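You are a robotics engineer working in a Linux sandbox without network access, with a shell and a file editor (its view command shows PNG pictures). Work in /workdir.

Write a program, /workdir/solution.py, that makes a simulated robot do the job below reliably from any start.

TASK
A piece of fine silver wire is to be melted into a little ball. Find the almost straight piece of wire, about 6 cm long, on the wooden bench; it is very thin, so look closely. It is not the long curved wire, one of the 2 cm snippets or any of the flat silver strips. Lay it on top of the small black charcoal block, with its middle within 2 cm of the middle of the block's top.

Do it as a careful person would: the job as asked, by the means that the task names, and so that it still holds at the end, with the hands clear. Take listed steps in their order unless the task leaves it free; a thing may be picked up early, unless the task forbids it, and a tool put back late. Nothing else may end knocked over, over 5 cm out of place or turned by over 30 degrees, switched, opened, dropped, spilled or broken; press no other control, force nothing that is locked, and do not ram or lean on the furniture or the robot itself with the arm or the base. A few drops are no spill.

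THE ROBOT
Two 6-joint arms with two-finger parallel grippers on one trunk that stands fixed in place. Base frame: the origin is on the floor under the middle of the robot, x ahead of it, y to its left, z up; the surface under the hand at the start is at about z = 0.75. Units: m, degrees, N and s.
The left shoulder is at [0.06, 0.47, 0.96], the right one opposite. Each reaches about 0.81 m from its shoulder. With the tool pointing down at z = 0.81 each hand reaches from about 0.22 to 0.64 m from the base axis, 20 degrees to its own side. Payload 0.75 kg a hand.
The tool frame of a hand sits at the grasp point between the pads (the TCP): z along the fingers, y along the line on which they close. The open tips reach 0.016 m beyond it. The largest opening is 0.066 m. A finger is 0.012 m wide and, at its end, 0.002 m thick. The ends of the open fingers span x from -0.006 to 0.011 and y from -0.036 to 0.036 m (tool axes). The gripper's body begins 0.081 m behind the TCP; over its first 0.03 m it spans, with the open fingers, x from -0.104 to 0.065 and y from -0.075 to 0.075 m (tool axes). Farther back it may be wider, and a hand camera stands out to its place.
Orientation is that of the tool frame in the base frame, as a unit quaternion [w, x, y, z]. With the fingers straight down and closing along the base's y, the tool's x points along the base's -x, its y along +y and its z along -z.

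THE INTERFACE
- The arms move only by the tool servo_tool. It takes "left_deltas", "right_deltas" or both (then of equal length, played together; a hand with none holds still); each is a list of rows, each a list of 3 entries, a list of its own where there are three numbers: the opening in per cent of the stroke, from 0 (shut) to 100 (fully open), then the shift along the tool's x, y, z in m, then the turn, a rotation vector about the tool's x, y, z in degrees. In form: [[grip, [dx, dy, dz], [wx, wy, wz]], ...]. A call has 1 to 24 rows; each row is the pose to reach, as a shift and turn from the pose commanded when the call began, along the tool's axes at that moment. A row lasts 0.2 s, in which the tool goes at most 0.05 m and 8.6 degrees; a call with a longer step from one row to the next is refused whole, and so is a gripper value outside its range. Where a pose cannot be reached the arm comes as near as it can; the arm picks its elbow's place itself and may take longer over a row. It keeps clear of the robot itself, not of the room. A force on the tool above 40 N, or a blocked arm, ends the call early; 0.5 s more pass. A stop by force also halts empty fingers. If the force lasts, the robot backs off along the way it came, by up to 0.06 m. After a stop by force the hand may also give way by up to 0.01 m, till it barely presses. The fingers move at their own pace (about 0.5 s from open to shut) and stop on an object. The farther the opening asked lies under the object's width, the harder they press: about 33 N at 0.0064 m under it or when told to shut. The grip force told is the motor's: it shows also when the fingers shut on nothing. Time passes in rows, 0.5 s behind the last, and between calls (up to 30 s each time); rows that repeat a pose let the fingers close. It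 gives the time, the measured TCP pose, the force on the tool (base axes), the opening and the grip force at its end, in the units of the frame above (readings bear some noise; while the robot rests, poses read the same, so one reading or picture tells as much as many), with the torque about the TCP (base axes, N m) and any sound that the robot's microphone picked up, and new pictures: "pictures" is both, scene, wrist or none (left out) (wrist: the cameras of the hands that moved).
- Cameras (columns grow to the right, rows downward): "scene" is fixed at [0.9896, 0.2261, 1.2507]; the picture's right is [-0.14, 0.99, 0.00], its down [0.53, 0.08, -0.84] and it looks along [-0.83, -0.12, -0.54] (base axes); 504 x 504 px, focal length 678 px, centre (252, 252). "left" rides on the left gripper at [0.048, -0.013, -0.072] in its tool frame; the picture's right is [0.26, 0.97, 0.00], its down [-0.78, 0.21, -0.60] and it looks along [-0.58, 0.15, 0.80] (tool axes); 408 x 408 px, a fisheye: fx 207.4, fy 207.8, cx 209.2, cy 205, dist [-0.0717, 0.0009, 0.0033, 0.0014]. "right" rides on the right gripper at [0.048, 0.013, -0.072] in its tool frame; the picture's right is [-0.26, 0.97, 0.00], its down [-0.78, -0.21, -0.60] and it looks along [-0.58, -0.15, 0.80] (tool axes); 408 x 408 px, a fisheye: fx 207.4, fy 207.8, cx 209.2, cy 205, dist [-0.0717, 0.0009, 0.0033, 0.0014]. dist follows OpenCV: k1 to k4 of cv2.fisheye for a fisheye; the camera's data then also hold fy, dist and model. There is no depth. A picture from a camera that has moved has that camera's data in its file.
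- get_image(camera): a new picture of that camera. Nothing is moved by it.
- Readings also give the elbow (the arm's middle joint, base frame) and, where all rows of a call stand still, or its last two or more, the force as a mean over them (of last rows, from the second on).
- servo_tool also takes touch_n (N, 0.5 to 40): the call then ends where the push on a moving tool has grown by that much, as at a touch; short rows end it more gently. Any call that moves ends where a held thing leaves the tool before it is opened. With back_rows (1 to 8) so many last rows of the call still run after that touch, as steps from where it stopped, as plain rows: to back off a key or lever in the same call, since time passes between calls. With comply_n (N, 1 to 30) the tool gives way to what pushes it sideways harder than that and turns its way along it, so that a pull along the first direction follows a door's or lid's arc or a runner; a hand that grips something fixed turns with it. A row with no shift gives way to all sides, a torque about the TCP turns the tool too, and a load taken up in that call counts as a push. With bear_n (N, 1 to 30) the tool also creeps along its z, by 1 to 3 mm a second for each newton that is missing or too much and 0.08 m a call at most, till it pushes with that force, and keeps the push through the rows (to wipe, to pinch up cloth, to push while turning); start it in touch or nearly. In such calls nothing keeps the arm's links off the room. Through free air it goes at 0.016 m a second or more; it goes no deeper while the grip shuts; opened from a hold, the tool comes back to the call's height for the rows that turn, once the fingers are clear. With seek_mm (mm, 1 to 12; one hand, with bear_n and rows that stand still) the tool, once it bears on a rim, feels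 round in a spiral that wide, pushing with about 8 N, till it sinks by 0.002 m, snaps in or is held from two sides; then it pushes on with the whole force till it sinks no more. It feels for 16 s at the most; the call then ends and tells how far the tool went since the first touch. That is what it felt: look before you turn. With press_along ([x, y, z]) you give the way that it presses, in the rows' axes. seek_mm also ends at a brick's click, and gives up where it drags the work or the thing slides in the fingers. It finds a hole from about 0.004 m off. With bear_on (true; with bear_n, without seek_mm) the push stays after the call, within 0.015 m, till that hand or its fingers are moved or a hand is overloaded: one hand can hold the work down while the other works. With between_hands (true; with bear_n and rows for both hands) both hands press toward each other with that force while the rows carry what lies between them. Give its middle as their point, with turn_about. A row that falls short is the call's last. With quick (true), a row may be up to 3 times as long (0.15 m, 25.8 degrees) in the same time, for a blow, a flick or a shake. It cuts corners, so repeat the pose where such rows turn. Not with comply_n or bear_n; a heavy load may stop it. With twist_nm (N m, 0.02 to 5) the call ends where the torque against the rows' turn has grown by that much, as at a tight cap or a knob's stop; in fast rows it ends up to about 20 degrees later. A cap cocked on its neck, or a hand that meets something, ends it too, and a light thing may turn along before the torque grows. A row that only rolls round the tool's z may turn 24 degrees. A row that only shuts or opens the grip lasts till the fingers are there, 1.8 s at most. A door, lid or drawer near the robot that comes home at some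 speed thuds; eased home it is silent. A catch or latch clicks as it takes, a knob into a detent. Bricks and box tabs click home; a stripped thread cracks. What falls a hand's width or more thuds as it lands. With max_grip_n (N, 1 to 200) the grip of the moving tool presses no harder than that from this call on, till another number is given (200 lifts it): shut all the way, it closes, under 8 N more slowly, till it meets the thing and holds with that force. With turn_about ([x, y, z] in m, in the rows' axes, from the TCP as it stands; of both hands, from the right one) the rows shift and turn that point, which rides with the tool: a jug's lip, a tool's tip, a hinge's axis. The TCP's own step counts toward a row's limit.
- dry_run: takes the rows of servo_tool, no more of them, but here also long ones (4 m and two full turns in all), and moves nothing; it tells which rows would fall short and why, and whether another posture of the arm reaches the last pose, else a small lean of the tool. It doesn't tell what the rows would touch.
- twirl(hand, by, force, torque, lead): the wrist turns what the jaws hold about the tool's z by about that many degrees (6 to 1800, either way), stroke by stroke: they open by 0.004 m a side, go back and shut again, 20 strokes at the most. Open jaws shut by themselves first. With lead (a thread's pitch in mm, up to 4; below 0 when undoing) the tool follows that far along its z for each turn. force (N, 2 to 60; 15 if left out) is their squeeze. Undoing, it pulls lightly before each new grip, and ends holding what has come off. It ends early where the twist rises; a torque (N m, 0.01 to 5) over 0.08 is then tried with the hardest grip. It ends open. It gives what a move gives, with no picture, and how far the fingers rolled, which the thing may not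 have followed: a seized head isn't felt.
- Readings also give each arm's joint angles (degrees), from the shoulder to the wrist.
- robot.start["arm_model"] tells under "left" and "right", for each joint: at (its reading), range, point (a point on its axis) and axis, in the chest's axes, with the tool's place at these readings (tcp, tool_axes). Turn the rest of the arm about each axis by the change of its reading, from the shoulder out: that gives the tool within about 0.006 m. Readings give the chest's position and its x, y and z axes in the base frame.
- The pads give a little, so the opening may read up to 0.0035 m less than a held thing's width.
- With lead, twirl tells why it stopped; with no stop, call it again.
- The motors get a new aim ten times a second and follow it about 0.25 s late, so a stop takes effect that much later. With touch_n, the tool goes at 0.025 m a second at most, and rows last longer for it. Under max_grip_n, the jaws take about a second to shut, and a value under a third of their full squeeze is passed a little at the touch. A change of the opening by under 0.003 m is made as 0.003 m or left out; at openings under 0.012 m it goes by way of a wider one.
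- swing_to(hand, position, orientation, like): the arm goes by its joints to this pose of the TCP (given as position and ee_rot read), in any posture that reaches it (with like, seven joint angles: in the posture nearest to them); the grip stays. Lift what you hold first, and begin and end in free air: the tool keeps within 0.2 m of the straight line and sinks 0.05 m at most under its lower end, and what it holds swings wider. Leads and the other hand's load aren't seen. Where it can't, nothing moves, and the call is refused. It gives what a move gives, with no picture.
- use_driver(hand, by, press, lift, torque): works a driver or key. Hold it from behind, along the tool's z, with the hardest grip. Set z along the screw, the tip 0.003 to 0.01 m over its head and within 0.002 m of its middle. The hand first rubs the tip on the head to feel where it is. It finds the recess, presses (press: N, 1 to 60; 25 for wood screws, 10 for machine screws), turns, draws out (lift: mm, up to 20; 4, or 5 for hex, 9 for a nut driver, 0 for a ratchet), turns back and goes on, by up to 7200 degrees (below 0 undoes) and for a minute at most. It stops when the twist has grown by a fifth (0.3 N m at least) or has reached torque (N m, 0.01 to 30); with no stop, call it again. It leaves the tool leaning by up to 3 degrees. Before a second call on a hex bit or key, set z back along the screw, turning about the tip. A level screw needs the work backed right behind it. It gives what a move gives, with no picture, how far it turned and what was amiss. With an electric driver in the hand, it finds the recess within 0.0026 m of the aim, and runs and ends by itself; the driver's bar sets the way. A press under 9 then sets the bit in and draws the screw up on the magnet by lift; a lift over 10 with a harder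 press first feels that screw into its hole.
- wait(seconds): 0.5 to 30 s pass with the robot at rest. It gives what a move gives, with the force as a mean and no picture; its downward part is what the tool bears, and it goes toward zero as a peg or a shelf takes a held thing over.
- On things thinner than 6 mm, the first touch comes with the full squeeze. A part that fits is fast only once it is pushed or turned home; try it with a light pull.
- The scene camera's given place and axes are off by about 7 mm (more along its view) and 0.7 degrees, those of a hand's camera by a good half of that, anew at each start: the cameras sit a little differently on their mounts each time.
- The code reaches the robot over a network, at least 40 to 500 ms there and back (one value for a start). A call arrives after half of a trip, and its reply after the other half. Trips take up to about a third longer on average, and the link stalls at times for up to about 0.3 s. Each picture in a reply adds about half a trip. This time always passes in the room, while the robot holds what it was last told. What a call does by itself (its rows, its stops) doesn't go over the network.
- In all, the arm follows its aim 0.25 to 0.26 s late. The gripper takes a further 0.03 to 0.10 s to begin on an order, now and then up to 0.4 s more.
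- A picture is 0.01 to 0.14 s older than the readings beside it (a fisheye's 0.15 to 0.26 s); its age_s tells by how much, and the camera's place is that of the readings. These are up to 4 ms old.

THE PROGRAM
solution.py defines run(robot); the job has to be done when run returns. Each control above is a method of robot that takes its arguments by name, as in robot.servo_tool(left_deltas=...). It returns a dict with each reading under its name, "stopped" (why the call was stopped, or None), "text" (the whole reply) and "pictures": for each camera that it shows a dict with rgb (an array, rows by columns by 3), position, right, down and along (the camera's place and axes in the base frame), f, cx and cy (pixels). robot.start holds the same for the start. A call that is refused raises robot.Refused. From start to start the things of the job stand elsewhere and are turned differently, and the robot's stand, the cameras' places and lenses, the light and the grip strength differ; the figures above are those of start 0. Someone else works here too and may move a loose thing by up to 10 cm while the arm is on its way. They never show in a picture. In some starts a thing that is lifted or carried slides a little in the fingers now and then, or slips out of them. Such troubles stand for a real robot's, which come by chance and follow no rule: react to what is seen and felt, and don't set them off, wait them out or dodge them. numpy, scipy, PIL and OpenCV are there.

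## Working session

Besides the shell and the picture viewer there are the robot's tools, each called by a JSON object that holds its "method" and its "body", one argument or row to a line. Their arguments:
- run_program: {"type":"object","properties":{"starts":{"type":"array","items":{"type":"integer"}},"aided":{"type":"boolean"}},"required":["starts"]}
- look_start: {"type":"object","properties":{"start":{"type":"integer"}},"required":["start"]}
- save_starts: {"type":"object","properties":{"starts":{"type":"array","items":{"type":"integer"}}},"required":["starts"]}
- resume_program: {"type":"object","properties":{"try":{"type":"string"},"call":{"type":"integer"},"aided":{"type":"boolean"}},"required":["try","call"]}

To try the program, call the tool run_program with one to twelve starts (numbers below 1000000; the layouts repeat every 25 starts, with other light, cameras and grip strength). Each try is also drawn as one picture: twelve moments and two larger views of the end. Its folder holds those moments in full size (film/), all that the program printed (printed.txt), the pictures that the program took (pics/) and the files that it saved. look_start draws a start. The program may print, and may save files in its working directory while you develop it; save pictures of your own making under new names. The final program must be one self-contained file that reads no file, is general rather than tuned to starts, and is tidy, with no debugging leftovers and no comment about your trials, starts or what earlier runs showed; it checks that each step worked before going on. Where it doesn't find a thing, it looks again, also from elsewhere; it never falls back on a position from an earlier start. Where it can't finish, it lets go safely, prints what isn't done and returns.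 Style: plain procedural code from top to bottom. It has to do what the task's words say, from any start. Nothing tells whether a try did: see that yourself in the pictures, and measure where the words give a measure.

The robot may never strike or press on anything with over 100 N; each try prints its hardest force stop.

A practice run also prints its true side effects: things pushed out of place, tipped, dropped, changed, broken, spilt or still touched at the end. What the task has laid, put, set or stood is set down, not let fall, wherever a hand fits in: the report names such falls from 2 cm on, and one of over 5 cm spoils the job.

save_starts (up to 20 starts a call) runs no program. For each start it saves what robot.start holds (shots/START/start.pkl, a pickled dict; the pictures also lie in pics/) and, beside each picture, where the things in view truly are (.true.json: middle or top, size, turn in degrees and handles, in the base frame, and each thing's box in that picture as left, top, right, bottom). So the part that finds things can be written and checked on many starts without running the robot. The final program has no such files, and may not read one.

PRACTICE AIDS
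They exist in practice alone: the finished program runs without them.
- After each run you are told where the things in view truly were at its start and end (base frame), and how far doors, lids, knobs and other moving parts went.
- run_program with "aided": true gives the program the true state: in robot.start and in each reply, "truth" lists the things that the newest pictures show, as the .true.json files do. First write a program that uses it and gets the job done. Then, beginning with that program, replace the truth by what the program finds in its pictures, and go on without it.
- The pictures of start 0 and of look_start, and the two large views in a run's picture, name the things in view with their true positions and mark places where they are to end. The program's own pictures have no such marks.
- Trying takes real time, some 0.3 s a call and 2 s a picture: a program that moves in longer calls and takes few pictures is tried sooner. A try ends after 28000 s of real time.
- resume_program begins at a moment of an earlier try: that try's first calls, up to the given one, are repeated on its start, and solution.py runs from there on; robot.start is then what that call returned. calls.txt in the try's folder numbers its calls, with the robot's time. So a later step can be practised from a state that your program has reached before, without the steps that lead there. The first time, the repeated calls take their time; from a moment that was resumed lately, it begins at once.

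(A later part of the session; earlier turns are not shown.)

```bash
cd /workdir; cat src/exp_grip.py; for d in runs/05* runs/06*; do if grep -q "^pinch" $d/notes.txt 2>/dev/null; then echo -n "${d#runs/} : "; grep "^pinch\|in hand" $d/notes.txt | awk '{if($1=="pinch") printf "%s/%s ",$2,$3; else printf "[%s] ",$3}'; echo; fi; done; grep -l exp_grip runs/*/solution.py 2>/dev/null | head; for d in $(grep -l "max_grip_n" runs/*/solution.py | xargs -n1 dirname); do if grep -q "def real_run" $d/solution.py; then echo $d; fi; done | tr '\n' ' '
```

```text
VARIANTS=[(0,200,8),(0,3,8),(0.5,200,8),(0,10,8),(0,200,4),(0,6,8),(0.1,200,8),(0,200,12),(0,20,8),(0.8,200,8)]
def real_run(robot):
    get_ready(robot)
    wire=search_wire(robot)
    k0=int(robot.start['left_position'][0]*1e4)%len(VARIANTS)
    for k in range(10):
        g,f,d=VARIANTS[(k+k0)%len(VARIANTS)]
        wire=slide_to_edge(robot,wire)
        if not wire: note('GX lost'); return
        off=level(np.array(truth_of('short silver wire')['centre'])-wire['at'],0)
        hold, inward = next_hold(wire), overhang(wire)[1]
        settle(robot, joints_for(hold['tip'] + 0.008 * UP, hold['axes']), AJAR, step=0.008,max_grip_n=200)
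        ok=settle(robot, joints_for(hold['tip'] - d/1000 * UP, hold['axes']), AJAR, step=0.004)
        t0=tip_pose()[0]; f0=arm['reply']['left_finger_force']
        play(robot, [(g,) + arm['command']] * 3, max_grip_n=f)
        tip,axes=tip_pose()
        def rel():
            t,a=tip_pose(); w=truth_of('short silver wire')
            return mm(np.array([unit(inward),unit(inward+90),UP])@axes@a.T@(np.array(w['centre'])-off-t)),w['tilt']
        out=['GX',(g,f,d),ok,'skew',round(inward),'out',mm(overhang(wire)[0]),'miss',mm(t0-hold['tip']),f0,'F',arm['reply']['left_finger_force'],arm['reply']['left_finger_gap'],rel()]
        go(robot, level(tip, BENCH_Z + 0.008), axes, g, step=0.005); out.append(rel())
        p=level(tip + 0.07 * unit(inward), BENCH_Z + CARRY)
        go(robot, p, axes, g, step=0.012, hold=2); look(robot); out.append(rel())
        go(robot, p, tool_axes(inward+180+60*np.sign(wrap(bearing(p-shoulder_place())-inward-180)),15), g); go(robot,p,axes,g,hold=2); look(robot); out.append(rel())
        note(*out)
        w=np.array(truth_of('short silver wire')['centre'])-off
        h=w-tip_pose()[0]
        settle(robot,joints_for(level(tip+0.05*unit(inward),BENCH_Z+0.003),axes),g,step=0.006)
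        play(robot, [(AJAR,) + arm['command']] * 4, max_grip_n=200)
        go(robot, tip_pose()[0] + 0.03 * UP, axes, AJAR, step=0.005)
        t=truth_of('short silver wire'); note('GX   released',mm(np.array(t['centre'])-off-tip-0.05*unit(inward)-level(h,0)),t['tilt'])
        wire=dict(wire,at=level(np.array(t['centre'])-off),heading=t['yaw']+23.5 if t['tilt']<90 else t['yaw']-23.5)
050_start0 : 0.0007/0.6 0.0002/3.9 [0.79] [0.75] 
050_start10 : 0.0008/0.2 0.0006/4.4 [0.67] [0.55] 
050_start11 : 0.0/5.3 [0.73] [0.24] 0.0/7.9 [0.72] [0.69] 
050_start12 : 0.0/0.4 0.0012/0.1 0.0/0.1 0.0012/0.0 0.0/18.6 [0.71] [0.78] 
051_start0 : 0.0/5.7 [0.83] [0.85] 
051_start11 : 0.0/25.3 [0.76] [0.66] 
051_start31 : 0.0/18.7 [0.76] [0.60] 0.0/0.0 0.0/0.1 0.0/0.1 0.0/0.1 0.0/19.3 [0.68] [0.55] 
051_start33 : 0.0/1.9 [0.73] [0.56] 
051_start37 : 0.0/0.0 0.0/26.0 [0.52] [0.50] 
051_start8 : 0.0003/5.0 [0.74] [0.55] 
052_start30 : 0.0/24.7 [0.74] [0.62] 
052_start35 : 0.0007/1.8 [0.78] [0.77] 
052_start8 : 0.0/31.1 [0.44] [0.43] 
052_start9 : 0.0006/0.2 0.0/0.8 0.0/0.1 0.0/24.1 [0.09] [0.09] 0.0/24.0 [0.76] [0.75] 
060_start31 : 0.0/0.5 0.0/0.1 0.0004/0.1 0.0/1.4 [0.75] [0.59] 
060_start32 : 0.0008/0.1 0.0/0.1 0.0/0.0 0.0004/0.2 0.0/19.9 [0.67] [0.74] 
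060_start58 : 0.0/23.5 [0.71] [0.68] 0.0002/0.0 0.0/23.1 [0.77] [0.61] 
060_start59 : 0.0/19.4 [0.74] [0.79] 
061_start133 : 0.0/21.9 [0.67] [0.62] 
061_start15 : 0.0003/6.6 [0.83] [0.52] 
061_start16 : 0.0/2.1 [0.70] [0.68] 
061_start17 : 0.0/0.1 0.0003/0.1 0.0/25.7 [0.67] [0.62] 
061_start18 : 0.0/4.9 [0.50] [0.57] 
061_start19 : 0.001/0.0 0.0007/1.6 [0.66] [0.32] 
061_start20 : 0.0/0.5 0.0/25.9 [0.62] [0.29] 
061_start21 : 0.0/5.4 [0.73] [0.69] 
061_start23 : 0.0007/1.7 [0.79] [0.64] 
061_start24 : 0.0/20.5 [0.66] [0.52] 
062_start109 : 0.001/0.0 0.001/0.0 0.0006/0.3 0.0002/4.1 [0.73] [0.74] 
062_start17 : 0.0/0.1 0.0006/1.1 0.0003/4.8 [0.81] [0.75] 
062_start18 : 0.0/0.1 0.0/0.0 0.0002/0.0 0.0/26.3 [0.62] [0.44] 
062_start42 : 0.0/25.9 [0.07] [0.07] 
062_start67 : 0.0/15.1 [0.68] [0.47] 
062_start84 : 0.0005/1.1 0.0/0.1 0.0002/0.0 0.0/21.4 [0.65] [0.60] 
runs/043_start26 runs/043_start27 runs/043_start28 runs/043_start32 runs/048_start10 runs/049_start10 runs/050_start0 runs/050_start10 runs/050_start11 runs/050_start12 runs/050_start32 runs/050_start8 runs/050_start9 runs/053_start2 runs/053_start32 runs/053_start58 runs/053_start8 runs/054_start108 runs/054_start58 runs/054_start8 runs/054_start83 runs/055_start1 runs/055_start28 runs/055_start32 runs/055_start58 runs/055_start8 runs/056_start32 runs/056_start58 runs/056_start8 runs/057_start32 runs/057_start58 runs/057_start8 runs/058_start108 runs/058_start58 runs/058_start8 runs/058_start83 runs/059_start32 runs/059_start58 runs/059_start8 
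```

```bash
cd /workdir; grep -h "^GX (" runs/04[1-9]*/notes.txt | sed 's/, /,/g' | sort | cut -c1-190; grep -n "pinch" -B3 -A3 runs/052_start9/notes.txt | cut -c1-170 | head -24
```

```text
GX (0,10,8) True skew -2 out 20 miss [0,1,-9] 0.7 F 5.4 0.0 ([19,-2,11],163) ([20,-2,12],164) ([20,-3,12],166) ([20,-3,12],166)
GX (0,10,8) True skew -5 out 17 miss [-1,0,-8] 0.1 F 30.8 0.0 ([25,-1,8],23) ([25,-1,8],22) ([23,-1,8],23) ([24,-6,-33],0)
GX (0,10,8) True skew 8 out 14 miss [0,0,-8] 0.1 F 1.6 0.0004 ([27,2,10],1) ([27,3,10],1) ([28,3,9],1) ([28,2,9],3)
GX (0,20,8) True skew -11 out 14 miss [0,0,-9] 0.2 F 18.4 0.0 ([25,-1,9],1) ([25,-1,10],0) ([23,0,10],1) ([23,0,10],4)
GX (0,20,8) True skew -2 out 17 miss [1,-1,-7] 0.2 F 10.8 0.0 ([22,-2,12],158) ([23,-2,11],159) ([23,-2,11],160) ([22,-2,11],159)
GX (0,20,8) True skew 11 out 13 miss [0,-1,-9] 0.0 F 1.5 0.0006 ([28,2,12],23) ([28,3,12],23) ([29,3,12],23) ([29,4,10],25)
GX (0,200,12) True skew 14 out 14 miss [0,-2,-10] 0.0 F 0.1 0.0032 ([29,2,16],36) ([29,2,17],22) ([30,2,17],20) ([30,2,17],21)
GX (0,200,12) True skew 2 out 15 miss [-1,-1,-12] 0.1 F 20.6 0.0 ([27,-1,13],7) ([27,-1,13],8) ([27,-1,13],11) ([27,-2,13],10)
GX (0,200,4) True skew -14 out 16 miss [0,-1,-4] 0.0 F 31.1 0.0 ([24,0,4],21) ([25,0,5],21) ([23,0,4],21) ([22,-1,5],21)
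GX (0,200,4) True skew 0 out 14 miss [1,1,-2] 0.0 F 21.8 0.0 ([25,18,2],0) ([26,17,-8],0) ([-41,17,-32],0) ([-42,15,-30],0)
GX (0,200,4) True skew 3 out 24 miss [0,1,-5] 0.2 F 25.0 0.0 ([17,0,4],100) ([18,1,4],93) ([19,0,4],92) ([19,0,4],93)
GX (0,200,8) True skew 0 out 13 miss [0,1,-7] 0.2 F 26.1 0.0 ([29,-3,9],161) ([28,-4,9],161) ([29,-3,10],161) ([28,-3,10],161)
GX (0,200,8) True skew 1 out 17 miss [-1,-1,-9] 0.0 F 26.0 0.0 ([24,1,10],158) ([24,1,10],158) ([25,1,10],159) ([24,1,10],156)
GX (0,200,8) True skew 2 out 18 miss [1,-1,-6] 0.0 F 24.9 0.0 ([23,-3,7],176) ([23,-3,6],175) ([22,-3,8],160) ([22,-3,8],160)
GX (0,3,8) True skew -7 out 17 miss [1,1,-9] 0.1 F 6.7 0.0 ([24,0,10],1) ([23,-1,11],3) ([23,-1,11],5) ([23,-1,10],9)
GX (0,3,8) True skew 1 out 14 miss [0,-1,-5] 0.0 F 1.1 0.0004 ([27,3,6],3) ([28,2,6],3) ([29,3,5],3) ([28,3,5],3)
GX (0,6,8) True skew 0 out 14 miss [0,0,-9] 0.1 F 0.1 0.0001 ([27,-3,9],0) ([27,-4,-1],83) ([22,-4,-11],92) ([21,7,-14],97)
GX (0,6,8) True skew 2 out 15 miss [1,-1,-8] 0.1 F 0.4 0.0007 ([25,-2,8],86) ([26,-3,8],88) ([26,-3,7],89) ([25,-2,6],89)
GX (0,6,8) True skew 9 out 13 miss [0,-1,-8] 0.0 F 10.6 0.0 ([27,2,8],3) ([28,2,8],5) ([28,3,5],21) ([29,3,5],20)
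GX (0.1,200,8) True skew 0 out 22 miss [0,1,-9] 0.0 F 19.7 0.0 ([18,1,13],26) ([19,1,13],25) ([19,1,14],23) ([19,0,14],24)
GX (0.1,200,8) True skew 14 out 16 miss [0,0,-6] 0.1 F 27.0 0.0 ([25,3,7],23) ([25,4,7],23) ([26,3,6],23) ([25,4,7],23)
GX (0.5,200,8) True skew -1 out 17 miss [2,0,-7] 0.8 F 23.6 0.0 ([22,0,11],21) ([23,-1,11],22) ([22,-1,12],23) ([22,-1,12],22)
GX (0.5,200,8) True skew 0 out 13 miss [1,-1,-8] 0.0 F 26.2 0.0 ([27,0,8],4) ([27,0,9],19) ([26,-1,9],19) ([27,-1,9],19)
GX (0.5,200,8) True skew 5 out 14 miss [0,-2,-5] 0.0 F 26.1 0.0 ([27,3,10],20) ([26,3,9],19) ([27,4,10],20) ([27,3,10],21)
GX (0.8,200,8) True skew -1 out 20 miss [0,0,-7] 0.0 F 25.8 0.0 ([21,0,9],20) ([21,-1,9],20) ([21,0,9],21) ([20,-1,9],21)
GX (0.8,200,8) True skew -10 out 21 miss [-1,1,-9] 0.1 F 26.4 0.0 ([21,-1,10],13) ([21,0,11],14) ([19,-2,11],13) ([20,-1,11],14)
GX (0.8,200,8) True skew 5 out 15 miss [1,0,-9] 0.0 F 26.2 0.0 ([24,1,12],160) ([25,2,12],160) ([25,1,10],159) ([25,1,0],157)
103-  look [275, 15] 2 1 score 0.82 miss [-1, 2] 2 truth ([286, 20, 750], -21.0, 0)
104-stroke grip 0 tool -88 lean 0 r 0.503 w 0.509 q 45 land True [-1, 1, 3] to [248, 14] 2 sag [-1, -1]
105-  look [251, 18] 0 1 score 0.67 miss [1, 3] -2 truth ([263, 22, 750], -22.0, 0)
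106:pinch 0.0006 0.2 ([263, 22, 750], -22.0, 0)
107:pinch 0.0 0.8 ([263, 25, 753], -15.0, 17)
108:pinch 0.0 0.1 ([260, 0, 750], -71.0, 0)
109:pinch 0.0 24.1 ([261, -1, 750], -71.0, 0)
110-gripped [-2, 1, -5] overhang 16
111-  in hand 0.09 change [-49, -7, 7] -28 at [261, 26, 789] ([261, -1, 750], -71.0, 0)
112-  in hand 0.09 change [-45, -10, 7] -10 at [263, 22, 789] ([261, -1, 750], -71.0, 0)
--
125-  look [268, 2] -11 1 score 0.83 miss [1, -1] -4 truth ([280, 7, 750], -33.0, 0)
126-stroke grip 0 tool -101 lean 0 r 0.513 w 0.519 q 47 land True [-1, 1, 3] to [248, 6] -11 sag [-1, -2]
127-  look [247, 12] -11 1 score 0.76 miss [-2, 3] -1 truth ([260, 15, 750], -33.0, 0)
128:pinch 0.0 24.0 ([261, 17, 754], -26.0, 25)
129-gripped [1, 0, -6] overhang 20
130-  in hand 0.76 change [5, -1, -1] 4 at [311, -1, 791] ([320, 5, 794], -26.0, 20)
131-lay strain 3.0
```

```bash
cd /workdir && ls && wc -l src/*.py && cat src/job.py
```

```text
agg.py
build.sh
cases.py
e1.py
ed.py
evalres.npy
evalset.py
exp1.py
exp10.py
exp11.py
exp12.py
exp13.py
exp14.py
exp15.py
exp16.py
exp17.py
exp18.py
exp19.py
exp2.py
exp20.py
exp21.py
exp22.py
exp23.py
exp24.py
exp25.py
exp26.py
exp27.py
exp28.py
exp3.py
exp4.py
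exp5.py
exp6.py
exp7.py
exp8.py
exp9.py
exp_common.py
exp_h.py
exp_j.py
exp_k.py
lab.py
mkset.py
mkset2.py
mkset3.py
nt.sh
o.png
p1.py
pics
replay.py
runs
set1.pkl
shots
show.sh
showset.py
solution.py
src
src_bak050
src_bak059
src_bak060
src_bak061
st.py
start0
t.png
t1.py
t10.py
t11.py
t12.py
t13.py
t14.py
t15.py
t16.py
t17.py
t18.py
t19.py
t2.py
t20.py
t21.py
t22.py
t23.py
t24.py
t25.py
t26.py
t27.py
t28.py
t29.py
t3.py
t30.py
t31.py
t32.py
t33.py
t34.py
t35.py
t36.py
t37.py
t38.py
t39.py
t4.py
t40.py
t5.py
t6.py
t7.py
t8.py
t9.py
t_arm.py
t_life.py
t_probe.py
t_scan.py
t_scan2.py
t_scan3.py
t_scan4.py
t_scan5.py
t_tips.py
tmp
tools.py
vis.py
  215 src/arm.py
  160 src/cam.py
   61 src/dev.py
   36 src/exp_cage.py
   27 src/exp_fast.py
   33 src/exp_grip.py
   40 src/exp_level.py
   20 src/exp_res.py
   43 src/exp_shuf.py
   20 src/exp_span.py
   25 src/exp_tilt.py
  262 src/find.py
   60 src/head.py
  548 src/job.py
  163 src/plan.py
   30 src/tail.py
 1743 total


# ---------------------------------------------------------------- moving about and looking

OPEN, SPREAD, AJAR, SHUT = 100, 52, 18, 0
HOVER = 0.033
NOWHERE = np.zeros(MAP.shape[:2], np.float32)
SURVEY = [(0.42, 0.05, 0.94, -45, 10), (0.58, 0.13, 0.94, -30, 15), (0.47, 0.24, 0.94, -30, -5),
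          (0.52, 0.18, 0.86, -10, -5), (0.47, 0.07, 0.86, -40, 0), (0.37, 0.0, 0.86, -45, -10),
          (0.36, 0.1, 0.86, -110, 0), (0.37, 0.19, 0.86, 0, -10)]


def crossing(tip, axes, height, fineness=1):
    """Poses on a level, straight way from above the fingertips to above the goal."""
    here, first, last = tip_pose()[0], joints(), joints_for(tip, axes)
    count = fineness * int(np.ceil(max(np.linalg.norm((tip - here)[:2]) / 0.06, np.abs(last - first)[3:].max() / 45, 1)))
    return [(level(here + share * (tip - here), height), arm['twist'] @ forward(first + share * (last - first))[1])
            for share in np.linspace(0, 1, count + 1)]


def travel(robot, tip, axes, grip):
    """Up, across and down to the goal; higher where the way would pass too close to the block or the torch."""
    here, turned = tip_pose()
    room = min(0.012, clearance(here, turned), clearance(tip, axes)) - 0.002
    if clearance(tip, axes) < 0:
        return False
    for height in np.maximum([0, BENCH_Z + 0.05, 0.93], max(here[2], tip[2])):
        if min(clearance(*pose) for pose in crossing(tip, axes, height, 6)) > room:
            break
    way = crossing(tip, axes, height)
    way = way[int(way[0][0][2] - here[2] < 0.012):len(way) - int(way[-1][0][2] - tip[2] < 0.012)]
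    return all(go(robot, *pose, grip, hold=0) for pose in way) and go(robot, tip, axes, grip, hold=2)


def look(robot, reaches=(14, 5, 3)):
    """A picture from the hand. Where it can be fitted to the bench's grain, it also tells where the hand truly is."""
    view = make_view(robot.get_image(camera='left')['pictures']['left'])
    position, axes = read_pose(arm['reply'])
    tip, at, aim = position + axes @ arm['tip'], view['at'], view['axes']
    view['clear'] = clear_of_fingers(view, tip, axes, arm['reply']['left_finger_gap'])
    view['at'], view['axes'] = tip + arm['shift'] + arm['twist'] @ (at - tip), arm['twist'] @ aim
    fitted = register(view, bench['grain'], reaches) or register(view, bench['grain'], (35, 12, 5, 3))
    if fitted:
        arm['twist'] = fitted['axes'] @ aim.T
        arm['shift'] = fitted['at'] + arm['twist'] @ (tip - at) - tip
    else: note('no registration')  # dev
    LOG[-1].update(view=dict(at=(fitted or view)['at'], axes=(fitted or view)['axes'], fitted=bool(fitted)), pose=(position, axes, arm['reply']['left_finger_gap'], arm['tip']))  # dev
    return dict(fitted or view, fitted=bool(fitted))


def overview(robot):
    """A new picture from the scene camera, with its corrected pose."""
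    view = make_view(robot.get_image(camera='scene')['pictures']['scene'])
    return dict(view, at=bench['scene']['at'], axes=bench['scene']['axes'])


def block_has_moved(robot):
    """Whether the scene camera has a free view of the block's place, but sees something else there than before."""
    view, points = overview(robot), top_of(bench['block'])
    free = sample(view, cv2.erode(view['plain'], disc(2)), points) > 0.99
    note('  block free %.2f same %.2f' % (free.mean(), np.corrcoef([mottling(some, points)[free] for some in (view, bench['scene'])])[0, 1] if free.sum() > 9 else 9))  # dev
    return free.mean() > 0.6 and np.corrcoef([mottling(some, points)[free] for some in (view, bench['scene'])])[0, 1] < 0.6


def get_ready(robot):
    """Clears the scene camera's view, maps the bench's grain with it and finds the fingertips in the hand's camera."""
    start = robot.start
    arm.update(model=start['arm_model']['left'], chest=np.array(start['chest position']), reply=start,
               command=read_pose(start), grip=OPEN, holding=False, sag=SAG.copy(), follow=0.6,
               tip=np.array([0.004, 0, 0.015]), shift=np.zeros(3), twist=np.eye(3))
    position, axes = read_pose(start, 'right')
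    aside = axes.T @ (np.array([0.3, -0.38, 1.05]) - position)
    shares = np.linspace(0, 1, int(np.linalg.norm(aside) / 0.045) + 2)[1:]
    robot.servo_tool(right_deltas=[[OPEN, list(aside * share), [0, 0, 0]] for share in shares])
    go(robot, np.array([0.3, 0.45, 1.03]), tool_axes(0), OPEN)
    bench['scene'] = make_view(robot.get_image(camera='scene')['pictures']['scene'])
    bench['grain'] = wood_grain(bench['scene'])
    for x, y, z, heading, lean in SURVEY[:3]:
        go(robot, np.array([x, y, z]), tool_axes(heading, lean), OPEN, hold=3)
        view = make_view(robot.get_image(camera='left')['pictures']['left'])
        position, axes = read_pose(arm['reply'])
        tip, miss = find_fingertips(dict(view, at=axes.T @ (view['at'] - position), axes=axes.T @ view['axes']))
        note('tips', np.round(tip * 1000, 1), round(miss, 1))  # dev
        if miss < 2.5:
            arm['tip'] = tip
            return
    raise Stuck("the fingertips were not found in the hand's camera")


def survey(robot, offset):
    """Looks over the bench, first from above the torch and then from lower down."""
    views = []
    for poses in (SURVEY[:3], SURVEY[3:]):
        for x, y, z, heading, lean in poses:
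            pose = np.array([x, y, z]) + offset, tool_axes(heading + 500 * offset[1], lean)
            if clearance(*pose) > 0.015 and travel(robot, *pose, OPEN):
                views += [view for view in [look(robot, (25, 10, 4))] if view['fitted']]
        if not views:
            raise Stuck("the hand's camera does not recognise the bench")
        if not len(bench['torch']):
            bench['torch'] = find_torch(views, bench['scene'])
    if 'edge' in bench:
        bench['scene'] = overview(robot)
    else:
        bench['scene'], *views = true_up(bench['scene'], views)
    map_bench(views)


def map_bench(views):
    """Finds the bench's edge, the torch, the block and all that shines."""
    grains = [wood_grain(view) for view in views + [bench['scene']]]
    seen = sum(grain[1] for grain in grains)
    bench['grain'] = sum(grain[0] for grain in grains) / np.maximum(seen, 1), np.minimum(seen, 1)
    bench.update(edge=find_edge(views), torch=find_torch(views, bench['scene']), block=find_block(views),
                 shiny=find_shiny(views))
    on_bench, block = depth(MAP) > 0.006, bench['block']
    block['top'] = sum(mottling(view, top_of(block)) / pixel_size(view, block['at']) ** 2
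                       for view in views + [bench['scene']] if shown(view, top_of(block)).all())
    bulky = find_bulky(views) & on_bench & ~beside_block(block, 0.02)
    round_torch = (np.linalg.norm(MAP[..., None, :2] - bench['torch'][:1, :2], axis=3) < 0.06).any(2)
    bench['tall'] = ndimage.distance_transform_edt((solid(bulky, 7) == 0) | round_torch).astype(np.float32) / 1000
    bench['thick'] = (solid(bulky, 7) > 0) | beside_block(block, 0.002)
    bench['things'] = np.maximum(find_small(bench['shiny']) * on_bench * ~beside_block(block, 0.01), bulky | bench['thick'])
    note('survey', len(views), 'block', mm(block['at']), block['heading'], round(block['score'], 2), 'torch', len(bench['torch']), mm(bench['torch'][:1, :2]), mm(bench['torch'][8::3, :2].mean(0)), 'edge', mm(bench['edge']['at'][0]))  # dev


def lines_in(views, others, bare):
    """The thin lines that these views show, leaving out those that belong to other things."""
    def lines(points, hidden=0.3):
        line, seen = np.array([thin_lines(view, points, bare) for view in views], np.float32).swapaxes(0, 1)
        line = np.sqrt((seen * line ** 2).sum(0) / np.maximum(seen.sum(0), 1))
        return np.where(seen.any(0) & (read_map(others, points) < 0.5), line, np.float32(hidden))

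    return lines


def measure_wire(lines, guess, reach, swing):
    """The wire near its guessed place and heading."""
    wires = find_wires(lines, guess['at'], reach, guess['heading'] + np.arange(-swing, swing + 1, 2.5), 0.0005)
    wire = max(wires, key=lambda wire: wire['score'] - 3 * np.linalg.norm(wire['at'] - guess['at']))
    return fit_ends(lines, find_wires(lines, wire['at'], 0.003, wire['heading'] + np.arange(-1.5, 2, 1), 0.0005)[0])


def look_at_wire(robot, wire, hold, others, reach=0.02, swing=25, sure=0.55):
    """Hovers over the wire with the hand turned for this hold, and measures it; from more places if it shows dimly."""
    tip = hold['tip'] + 0.008 * unit(bearing(-hold['axes'][:, 0]))
    tip = level(tip + max(0.004 - depth(tip), 0) * unit(bench['edge']['heading']), BENCH_Z + HOVER)
    aside = [tip + way * 0.022 * unit(wire['heading']) for way in (1, -1)]
    aside = min(aside, key=lambda place: strain(place, hold['axes']) + (depth(place) < 0.004))
    views, found = [], dict(wire, score=0)
    for place, enough in ((tip, sure), (aside, sure), (tip + 0.006 * UP, sure - 0.15)):
        if found['score'] < enough and travel(robot, place, hold['axes'], hold['grip'] if hold['steps'] else OPEN):
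            views.append(look(robot))
            if np.linalg.norm(tip_pose()[0] - place) > 0.009 and go(robot, place, hold['axes'], arm['grip'], hold=2):
                views[-1] = look(robot)
            wires = [measure_wire(lines_in(some, others, depth(MAP) < 0.004), wire, reach, swing)
                     for some in (views, views[-1:])[:len(views)]]
            found = max(wires + [found], key=lambda wire: wire['score'])
            note('  look' + '2' * (len(views) - 1), mm(found['at'][:2]), round(found['heading']), found['side'], 'score %.2f' % found['score'], 'miss', mm([(found['at'] - wire['at']) @ unit(wire['heading']), (found['at'] - wire['at']) @ unit(wire['heading'] + 90)]), round(found['heading'] - wire['heading']), 'truth', wire_truth())  # dev
    return found


def search_wire(robot):
    """Surveys the bench and looks closely at the likeliest lines, from other places too till one is the wire."""
    for offset in ([0, 0, 0], [-0.03, -0.05, 0], [0.01, 0.05, 0]):
        survey(robot, np.array(offset))
        if bench['block']['score'] < 0.2:
            continue
        guesses = find_wires(lambda points: np.where(depth(points) < 0.004, 0.35, shiny_lines(bench['shiny'], points)),
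                             level([0.44, 0.09]), 0.25, np.arange(-90, 90, 2.5), 0.001)
        guesses = [guess for guess in guesses if depth(guess['at']) > 0
                   and read_map(bench['thick'], arc(guess, [np.linspace(-0.025, 0.025, 11)])).mean() < 0.15]
        guesses = sorted((dict(guess, score=guess['score'] - attachment(guess)) for guess in guesses), key=lambda guess: -guess['score'])
        note('guesses', *['%.2f%s' % (g['score'], mm(g['at'][:2])) for g in guesses[:4]])  # dev
        best = dict(score=1.05)
        for guess in guesses[:4]:
            things = without_wire(bench['things'], guess)
            hold = pressing_hold(guess, [np.r_[guess['at'][:2], guess['heading']]], must_lean(guess['at'], guess['heading']))
            hold = min(hold, raking_hold(guess, 5), key=lambda hold: hold['strain'])
            if guess['score'] + 0.75 < best['score'] or hold['strain'] > 13:
                continue
            wire = look_at_wire(robot, guess, hold, things, 0.01, 5, 0.75)
            if wire['score'] > 0.35 and wire['score'] + guess['score'] > best['score']:
                best = dict(score=wire['score'] + guess['score'], wire=wire, things=without_wire(things, wire))
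        if 'wire' in best:
            touched = (best['things'] > 0.7) & beside_wire(best['wire'], 0.004)
            bench.update(things=best['things'], touched=cv2.dilate(touched.astype(np.uint8), disc(4)))
            return best['wire']
    raise Stuck('the short wire and the block were not both found on the bench')


# ---------------------------------------------------------------- sliding the wire to the edge

def carried(wire, step, tip, axes):
    """The pose of fingertips that have slid the wire to this step (x, y, heading)."""
    spin = turn(np.radians(step[2] - wire['heading']) * UP)
    return level(step) + spin @ (tip - wire['at']), spin @ axes


def pressing_hold(wire, steps, leaning, along=None):
    """The easiest pose that presses on the wire for these steps: with spread fingers, or with shut ones on one spot.

    Across the wire the hand can lean only a little, or the fingers' corners would stand on the bench.
    """
    if leaning and along is None:
        along = SPAN * np.sign(unit(wire['heading']) @ (shoulder_place() - wire['at']))
    tip, holds = arc(wire, [-SPAN, SPAN] if along is None else [along]).mean(0), []
    for skew, side in itertools.product((0,) if along is None else (0, 25, -25), (90, -90)):
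        heading = wire['heading'] + side + skew
        outward = [np.sign(unit(heading + way) @ (tip - shoulder_place())) for way in (0, 90)]
        for lean in (0, 1.5, 3, 4.5):
            for roll in range(0, 41, 8) if leaning else (0,):
                axes = tool_axes(heading, lean * outward[0], roll * outward[1])
                cost = max(strain(*pose) for pose in [(tip, axes)] + [carried(wire, step, tip, axes) for step in steps])
                cost += (1 + leaning) * (lean / 2.5) ** 2 + roll / 30 + abs(skew) / 20
                cost += 0.15 * np.linalg.norm(rotation(axes @ tip_pose()[1].T))
                place = tip + 0.001 * UP + lean * outward[0] * 0.0003 * unit(heading)
                holds.append(dict(tip=place, axes=axes, grip=SPREAD if along is None else SHUT, steps=steps, strain=cost))
    return min(holds, key=lambda hold: hold['strain'])


def drawing_hold(wire, length):
    """Draws the wire lengthwise by the end that leads."""
    start, along = np.r_[wire['at'][:2], wire['heading']], 0.02 * np.sign(length)
< truncated lines 357-399 >
...  def risk(way):
        return sum(bench['cost'].flat[node_at(step)] for first, last in zip([start] + way, way) for step in np.linspace(first, last, 4))

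    return min((steps(np.r_[np.resize([far, far - 0.02 * np.sign(far)], legs), 0])
                for far in (0.01, -0.01, 0.014, -0.014, 0.018, -0.018)), key=risk)


def next_steps(start):
    """As much of the route as one stroke should do, and whether the hand must lean for it."""
    route = route_from(start)
    leaning = route[0, 4]
    if leaning:  # pressed on one spot, the wire follows only lengthwise
        across = unit(start[2] + 90)
        drift = (route[:, :3] - start) @ across
        route[:, :2] -= (drift - np.clip(drift, -0.003, 0.003))[:, None] * across[:2]
        route[:, 2] = start[2]
    moves = route[:, :3] - start
    gone = np.cumsum(np.hypot(*np.diff(route[:, :2], axis=0, prepend=route[:1, :2]).T) * np.interp(route[:, 3], [3, 10], [1, 1.6]))
    aside = np.abs([move @ unit(start[2] + move[2] / 2 + 90) for move in moves]) + SPAN * np.radians(np.abs(moves[:, 2]))
    allowed = 0.0035 / np.clip(1 - arm['follow'], 0.35, 0.5)  # a wire that slips out from under a fingertip shoots away
    last = max(np.searchsorted(np.maximum.accumulate(np.maximum(gone / 0.045, aside / allowed)), 1) - 1, 2)
    switches = np.flatnonzero(route[:, 4] != leaning)
    if len(switches):
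        last = min(last, switches[0] + 2)
        if leaning:  # a little farther than needed, since such strokes fall short
            route[last, :2] += 0.005 * unit(start[2])[:2] * np.sign(moves[last] @ unit(start[2]))
    length = np.hypot(*moves[last, :2])
    if not leaning and aside[last] > 0.002 + 0.2 * length:
        return shuffled(start, route[last, :3], 2 + (aside[last] > 0.005)), False
    count = int(length / 0.013) + 1
    return [route[round(last * (k + 1) / count), :3] for k in range(count)], leaning


def next_hold(wire, idle=0):
    """What to do next with the wire, after so many strokes in vain: a hold and its steps, or none to pick it up."""
    out, inward = overhang(wire)
    skew, start = abs(inward - bench['edge']['heading']), np.r_[wire['at'][:2], wire['heading']]
    inner = np.sign(unit(wire['heading']) @ unit(inward))
    if skew < 22 and out > 0.014:
        tip = arc(wire, inner * (max(out - 0.015, 0.0015) - WIRE_LENGTH / 2))
        return dict(tip=tip, axes=tool_axes(inward + 180, 8), grip=AJAR, steps=[])
    along = np.linspace(-WIRE_LENGTH / 2, WIRE_LENGTH / 2, 30)
    touching = along[read_map(bench['touched'], arc(wire, [along]))[0] > 0.5]
    if len(touching) and np.abs(touching).min() < 0.017:  # pressed onto another wire, it would drag that along
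        return pushing_hold(wire, touching.mean())
    if len(touching):
        way = -1 if touching.mean() > 0 else 1
        return drawing_hold(wire, way * min((way * touching).max() + WIRE_LENGTH / 2 + 0.008, 0.03))
    if skew < 18 and out > -0.012:
        shift = (out - 0.019) * unit(inward)
        return pressing_hold(wire, [start + shift / 2, start + shift], False, inner * 0.012)
    if depth(arc(wire, [-SPAN, SPAN])).min() < 0.006:
        shift = 0.024 * unit(bench['edge']['heading'])
        return pressing_hold(wire, [start + shift / 2, start + shift], False, inner * 0.008)
    if idle in (4, 6):
        costs = {length: bench['cost'].flat[node_at(start + length * unit(wire['heading']))] for length in (0.014, -0.014)}
        return drawing_hold(wire, min(costs, key=costs.get))
    holds = [pressing_hold(wire, *next_steps(start))]
    if stretch(wire['at']) > 0.594:
        holds.append(raking_hold(wire, 5 - 2 * idle))
    return min(holds, key=lambda hold: hold['strain'])


def slide(robot, wire, hold):
    """One stroke: lands on the wire, slides it by the hold's steps and lifts off. Gives where the wire should be."""
    if min(torch_gap(*carried(wire, step, hold['tip'], hold['axes'])) for step in hold['steps']) < 0:
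        return wire
    landed = touch_down(robot, hold['tip'], hold['axes'], hold['grip'])
    rest, (tip, axes) = slack(), tip_pose()
    note('stroke grip', hold['grip'], 'tool', round(bearing(-axes[:, 0])), 'lean', round(np.degrees(np.arccos(-axes[2, 2]))), 'r %.3f w %.3f q %.0f' % (stretch(tip), np.linalg.norm(wrist_place(tip, axes)), joints()[1]), 'land', landed, mm([(tip - hold['tip']) @ unit(wire['heading']), (tip - hold['tip']) @ unit(wire['heading'] + 90), tip[2] - BENCH_Z]), 'to', mm(hold['steps'][-1][:2]), round(hold['steps'][-1][2]), 'strain %.1f' % hold['strain'], 'sag', np.round(arm['sag'][1:3]).astype(int).tolist())  # dev
    if landed and abs((tip - hold['tip']) @ unit(wire['heading'] + 90)) < 0.0045:
        drag(robot, [carried(wire, step, tip, hold['axes']) for step in hold['steps']])
        end, turned = tip_pose()
        spin = np.degrees(rotation(turned @ axes.T)[2]) * (hold['grip'] == SPREAD)
        wire = dict(wire, at=level(end + turn(np.radians(spin) * UP) @ (wire['at'] - tip)),
                    heading=wire['heading'] + arm['follow'] * spin, spin=spin)
    lift_off(robot, rest)
    return wire


def slide_to_edge(robot, wire):
    """Stroke by stroke, with a look before each, till the wire's end can be taken. None if the wire is lost."""
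    plan_routes()
    pickle.dump({k: v for k, v in bench.items() if k in ('things', 'thick', 'edge', 'torch', 'block', 'shiny', 'tall', 'touched')}, open('bench%d.pkl' % len(LOG), 'wb'))  # dev
    before, idle = None, 0
    for stroke in range(70):
        if stroke == 4:
            bench['touched'] = NOWHERE
        if idle > 7 or block_has_moved(robot):
            return None
        hold = next_hold(wire, idle)
        found = look_at_wire(robot, wire, hold, bench['things'])
        if found['score'] < 0.3:
            found = look_at_wire(robot, wire, dict(hold, grip=OPEN), bench['things'], 0.05, 60)
            if found['score'] < 0.45:
                return None
        if abs(wire.get('spin', 0)) > 10:
            arm['follow'] = np.clip(arm['follow'] + 0.4 * (found['heading'] - wire['heading']) / wire['spin'], 0.3, 1)
        if before:
            moved = np.linalg.norm(found['at'] - before['at']) + SPAN * np.radians(abs(found['heading'] - before['heading']))
            idle = idle + 1 if moved < 0.004 else 0
        before, wire, hold = None, found, next_hold(found, idle)
        tip, axes = tip_pose()
        change = np.abs(rotation(hold['axes'] @ axes.T))
        if (change < [0.16, 0.16, 0.45]).all() and np.linalg.norm((hold['tip'] - tip)[:2]) < 0.05:
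            if not hold['steps']:
                return wire
            before, wire = wire, slide(robot, wire, hold)
    raise Stuck('the wire could not be slid to the edge')


# ---------------------------------------------------------------- picking it up and laying it down

def wire_in_hand(view, held):
    """Where the wire's middle is, in tool axes, by the arc that runs out from the fingers; None if there is none."""
    tip, axes = tip_pose()
    lines, fits = lines_in([view], NOWHERE, NOWHERE + 1), []
    root, heading = tip + axes @ held['root'], bearing(axes @ held['along'])
    along, across = np.arange(-40, 132) * 0.0005, np.arange(-24, 25) * 0.0005
    curve = 4 * WIRE_BOW / WIRE_LENGTH ** 2 * along * (along - 0.05)
    for swing in range(-36, 37, 2):
        for bow in (-1, 0, 1):
            points = patch(root, heading + swing, along, across) + bow * curve[:, None] * unit(heading + swing + 90)
            line = lines(points[:, 60:], 0.45)
            strength = line[:, :70].mean(1)
            row = 17 + strength[17:32].argmax()
            end = 60 + np.cumsum(line[row - 2:row + 3].max(0) - 0.55).argmax()
            middle = points[row, end - round(WIRE_LENGTH / 0.001)]
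            fits.append((strength[row] - np.median(strength), axes.T @ (middle - tip), axes.T @ unit(heading + swing)))
    score, middle, along = max(fits, key=lambda fit: fit[0])
    note('  in hand %.2f' % score, 'change', mm(middle - held['middle']), round(bearing(axes @ along) - heading), 'at', mm(tip + axes @ middle), wire_truth())  # dev
    if score < 0.35:
        return None
    return dict(held, middle=middle, along=along) if np.linalg.norm(middle - held['middle']) < 0.015 else held


def pinch(robot):
    """Shuts the fingers lightly, since a full squeeze can shoot out so thin a wire; anew if they stop short of it."""
    for limit in (6, 6, 6, 6, 200):
        if arm['grip'] == SHUT:
            play(robot, [(AJAR,) + arm['command']] * 2)
        play(robot, [(SHUT,) + arm['command']] * 2, max_grip_n=limit)
        note('pinch', arm['reply']['left_finger_gap'], arm['reply']['left_finger_force'], wire_truth())  # dev
        if arm['reply']['left_finger_force'] > 1.2:
            return


def pick_up(robot, wire):
    """Takes the wire by the end that stands out, lifts it and brings it in over the bench. None if that fails."""
    hold, inward = next_hold(wire), unit(overhang(wire)[1])
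    for place in (hold['tip'], hold['tip'] - 0.003 * inward):
        settle(robot, joints_for(place + 0.008 * UP, hold['axes']), AJAR, step=0.008)
        settle(robot, joints_for(place - 0.009 * UP, hold['axes']), AJAR, step=0.004)
        tip, axes = tip_pose()
        if tip[2] < BENCH_Z - 0.005:
            break
        note('did not get down', mm(tip - place))  # dev
    else:
        go(robot, tip + HOVER * UP, axes, AJAR, step=0.008)
        return None
    pinch(robot)
    tip, axes = tip_pose()
    arm.update(holding=True, home=(level(tip + 0.06 * inward, BENCH_Z + HOVER), axes))
    held = dict(root=axes.T @ (level(tip) - tip), middle=axes.T @ (wire['at'] - tip), along=axes.T @ inward)
    note('gripped', mm(tip - hold['tip']), 'overhang', mm(overhang(wire)[0]))  # dev
    go(robot, level(tip, BENCH_Z + 0.008), axes, SHUT, step=0.005)
    go(robot, *arm['home'], SHUT, step=0.012, hold=2)
    if arm['holding']:
        held = wire_in_hand(look(robot), held) or wire_in_hand(nudge(robot), held)
    if arm['holding'] and not held:
        put_back(robot)
    return held if arm['holding'] else None


def nudge(robot):
    """Another look from a little aside, in other light."""
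    tip, axes = tip_pose()
    go(robot, tip, turn(0.3 * UP * np.sign(-joints()[5])) @ axes, arm['grip'], hold=2)
    return look(robot)


def laying_pose(held, block):
    """The easiest pose that holds the wire level, its middle over the block's and the fingertips just above the top."""
    along, poses = held['along'], []
    down = UP - along[2] * along
    down /= np.linalg.norm(down)
    upright, now = np.array([along, np.cross(-down, along), -down]), tip_pose()[1]
    for heading in range(-180, 180, 15):
        for roll in range(-30, 31, 6):
            axes = turn(np.radians(heading) * UP) @ turn([np.radians(roll), 0, 0]) @ upright
            tip = level(block['at'] - axes @ held['middle'], BENCH_Z + BLOCK[2] + 0.003 + 0.006 * abs(axes[2, 1]))
            askew = abs(np.sin(np.radians(heading - block['heading'])))
            change = np.linalg.norm(rotation(axes @ now.T))
            poses.append((strain(tip + 0.015 * UP, axes) + abs(roll) / 40 + 0.6 * askew + 0.1 * change, tip, axes))
    note('lay strain %.1f' % min(p[0] for p in poses))  # dev
    return min(poses, key=lambda pose: pose[0])[1:]


def carry(robot, tip, axes):
    """Brings the held wire there low over the bench, so that it cannot fall far."""
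    way = crossing(tip, axes, BENCH_Z + HOVER + 0.002)
    return all(go(robot, *pose, SHUT, step=0.02, hold=2 * (pose is way[-1])) for pose in way[1:])


def let_go(robot, tip, axes):
    """Lowers the fingertips to that place, opens them a little and rises."""
    settle(robot, joints_for(tip, axes), SHUT, step=0.004)
    note('down', mm(tip_pose()[0] - tip), wire_truth())  # dev
    play(robot, [(7,) + arm['command']] * 4)
    arm['holding'] = False
    note('loose', arm['reply']['left_finger_gap'], wire_truth())  # dev
    go(robot, tip + 0.012 * UP, axes, 7, step=0.004, max_grip_n=200)
    go(robot, tip + 0.03 * UP, axes, AJAR, hold=2)


def put_back(robot):
    """Sets the wire down on the bench where it was lifted in from the edge."""
    tip, axes = arm['home']
    carry(robot, tip, axes)
    let_go(robot, level(tip, BENCH_Z + 0.003), axes)


def lay_down(robot, held):
    """Carries the wire to the block and sets it down there; back on the bench if the block has been moved."""
    tip, axes = laying_pose(held, bench['block'])
    for place in (arm['home'][0] + 0.02 * unit(bench['edge']['heading']), tip):
        carry(robot, place, axes)
        if not arm['holding'] and np.linalg.norm((tip_pose()[0] - tip)[:2]) > 0.04:
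            return None
    view = look(robot)
    held = wire_in_hand(view, held) or held
    block = recognise_block(view, bench['block']) or recognise_block(nudge(robot), bench['block'])
    note('tool', round(bearing(-axes[:, 0])), round(np.degrees(np.arccos(-axes[2, 2]))), 'block', mm(bench['block']['at']), block_truth())  # dev
    if not block:
        put_back(robot)
        return None
    bench['block'], tip = block, level(block['at'] - axes @ held['middle'], tip[2])
    carry(robot, tip, axes)
    let_go(robot, tip, axes)
    return dict(at=block['at'] + BLOCK[2] * UP, heading=bearing(axes @ held['along']))


def lies_on_block(robot, laid):
    """Looks at the block's top from up to three places, till the wire is seen near its middle."""
    (tip, axes), views = tip_pose(), []
    for shift in (0.005, -0.02, 0.02):
        place = tip + shift * unit(laid['heading'] + 180) + abs(shift) * UP
        if strain(place, axes) < strain(tip, axes) + 3 and go(robot, place, axes, AJAR, hold=2):
            views.append(look(robot))
            wires = [measure_wire(lines_in(some, NOWHERE, NOWHERE + 1), laid, 0.012, 35) for some in (views, views[-1:])]
            wire = max(wires, key=lambda wire: wire['score'])
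            note('laid %.2f' % wire['score'], mm(wire['at'] - laid['at']), wire_truth(), block_truth())  # dev
            block = recognise_block(views[-1], bench['block'])
            if block and wire['score'] > 0.3 and np.linalg.norm((wire['at'] - block['at'])[:2]) < 0.018:
                return True
    return False


def do_job(robot):
    get_ready(robot)
    wire = None
    for _ in range(6):
        wire = slide_to_edge(robot, wire or search_wire(robot))
        held = wire and pick_up(robot, wire)
        if held:
            wire, laid = None, lay_down(robot, held)
            if laid and lies_on_block(robot, laid):
                return
    raise Stuck('the wire did not stay in the fingers')


def run(robot):
    try:
        do_job(robot)
        print('Done: the wire lies on the charcoal block.')
    except (Stuck, robot.Refused) as reason:
        print('Not done: the wire is not seen to lie on the block;', reason)
        note('Not done:', reason)  # dev
    if arm['holding']:
        put_back(robot)
    tip, axes = tip_pose()
    go(robot, level(tip, max(tip[2], 0.95)), axes, arm['grip'])
```

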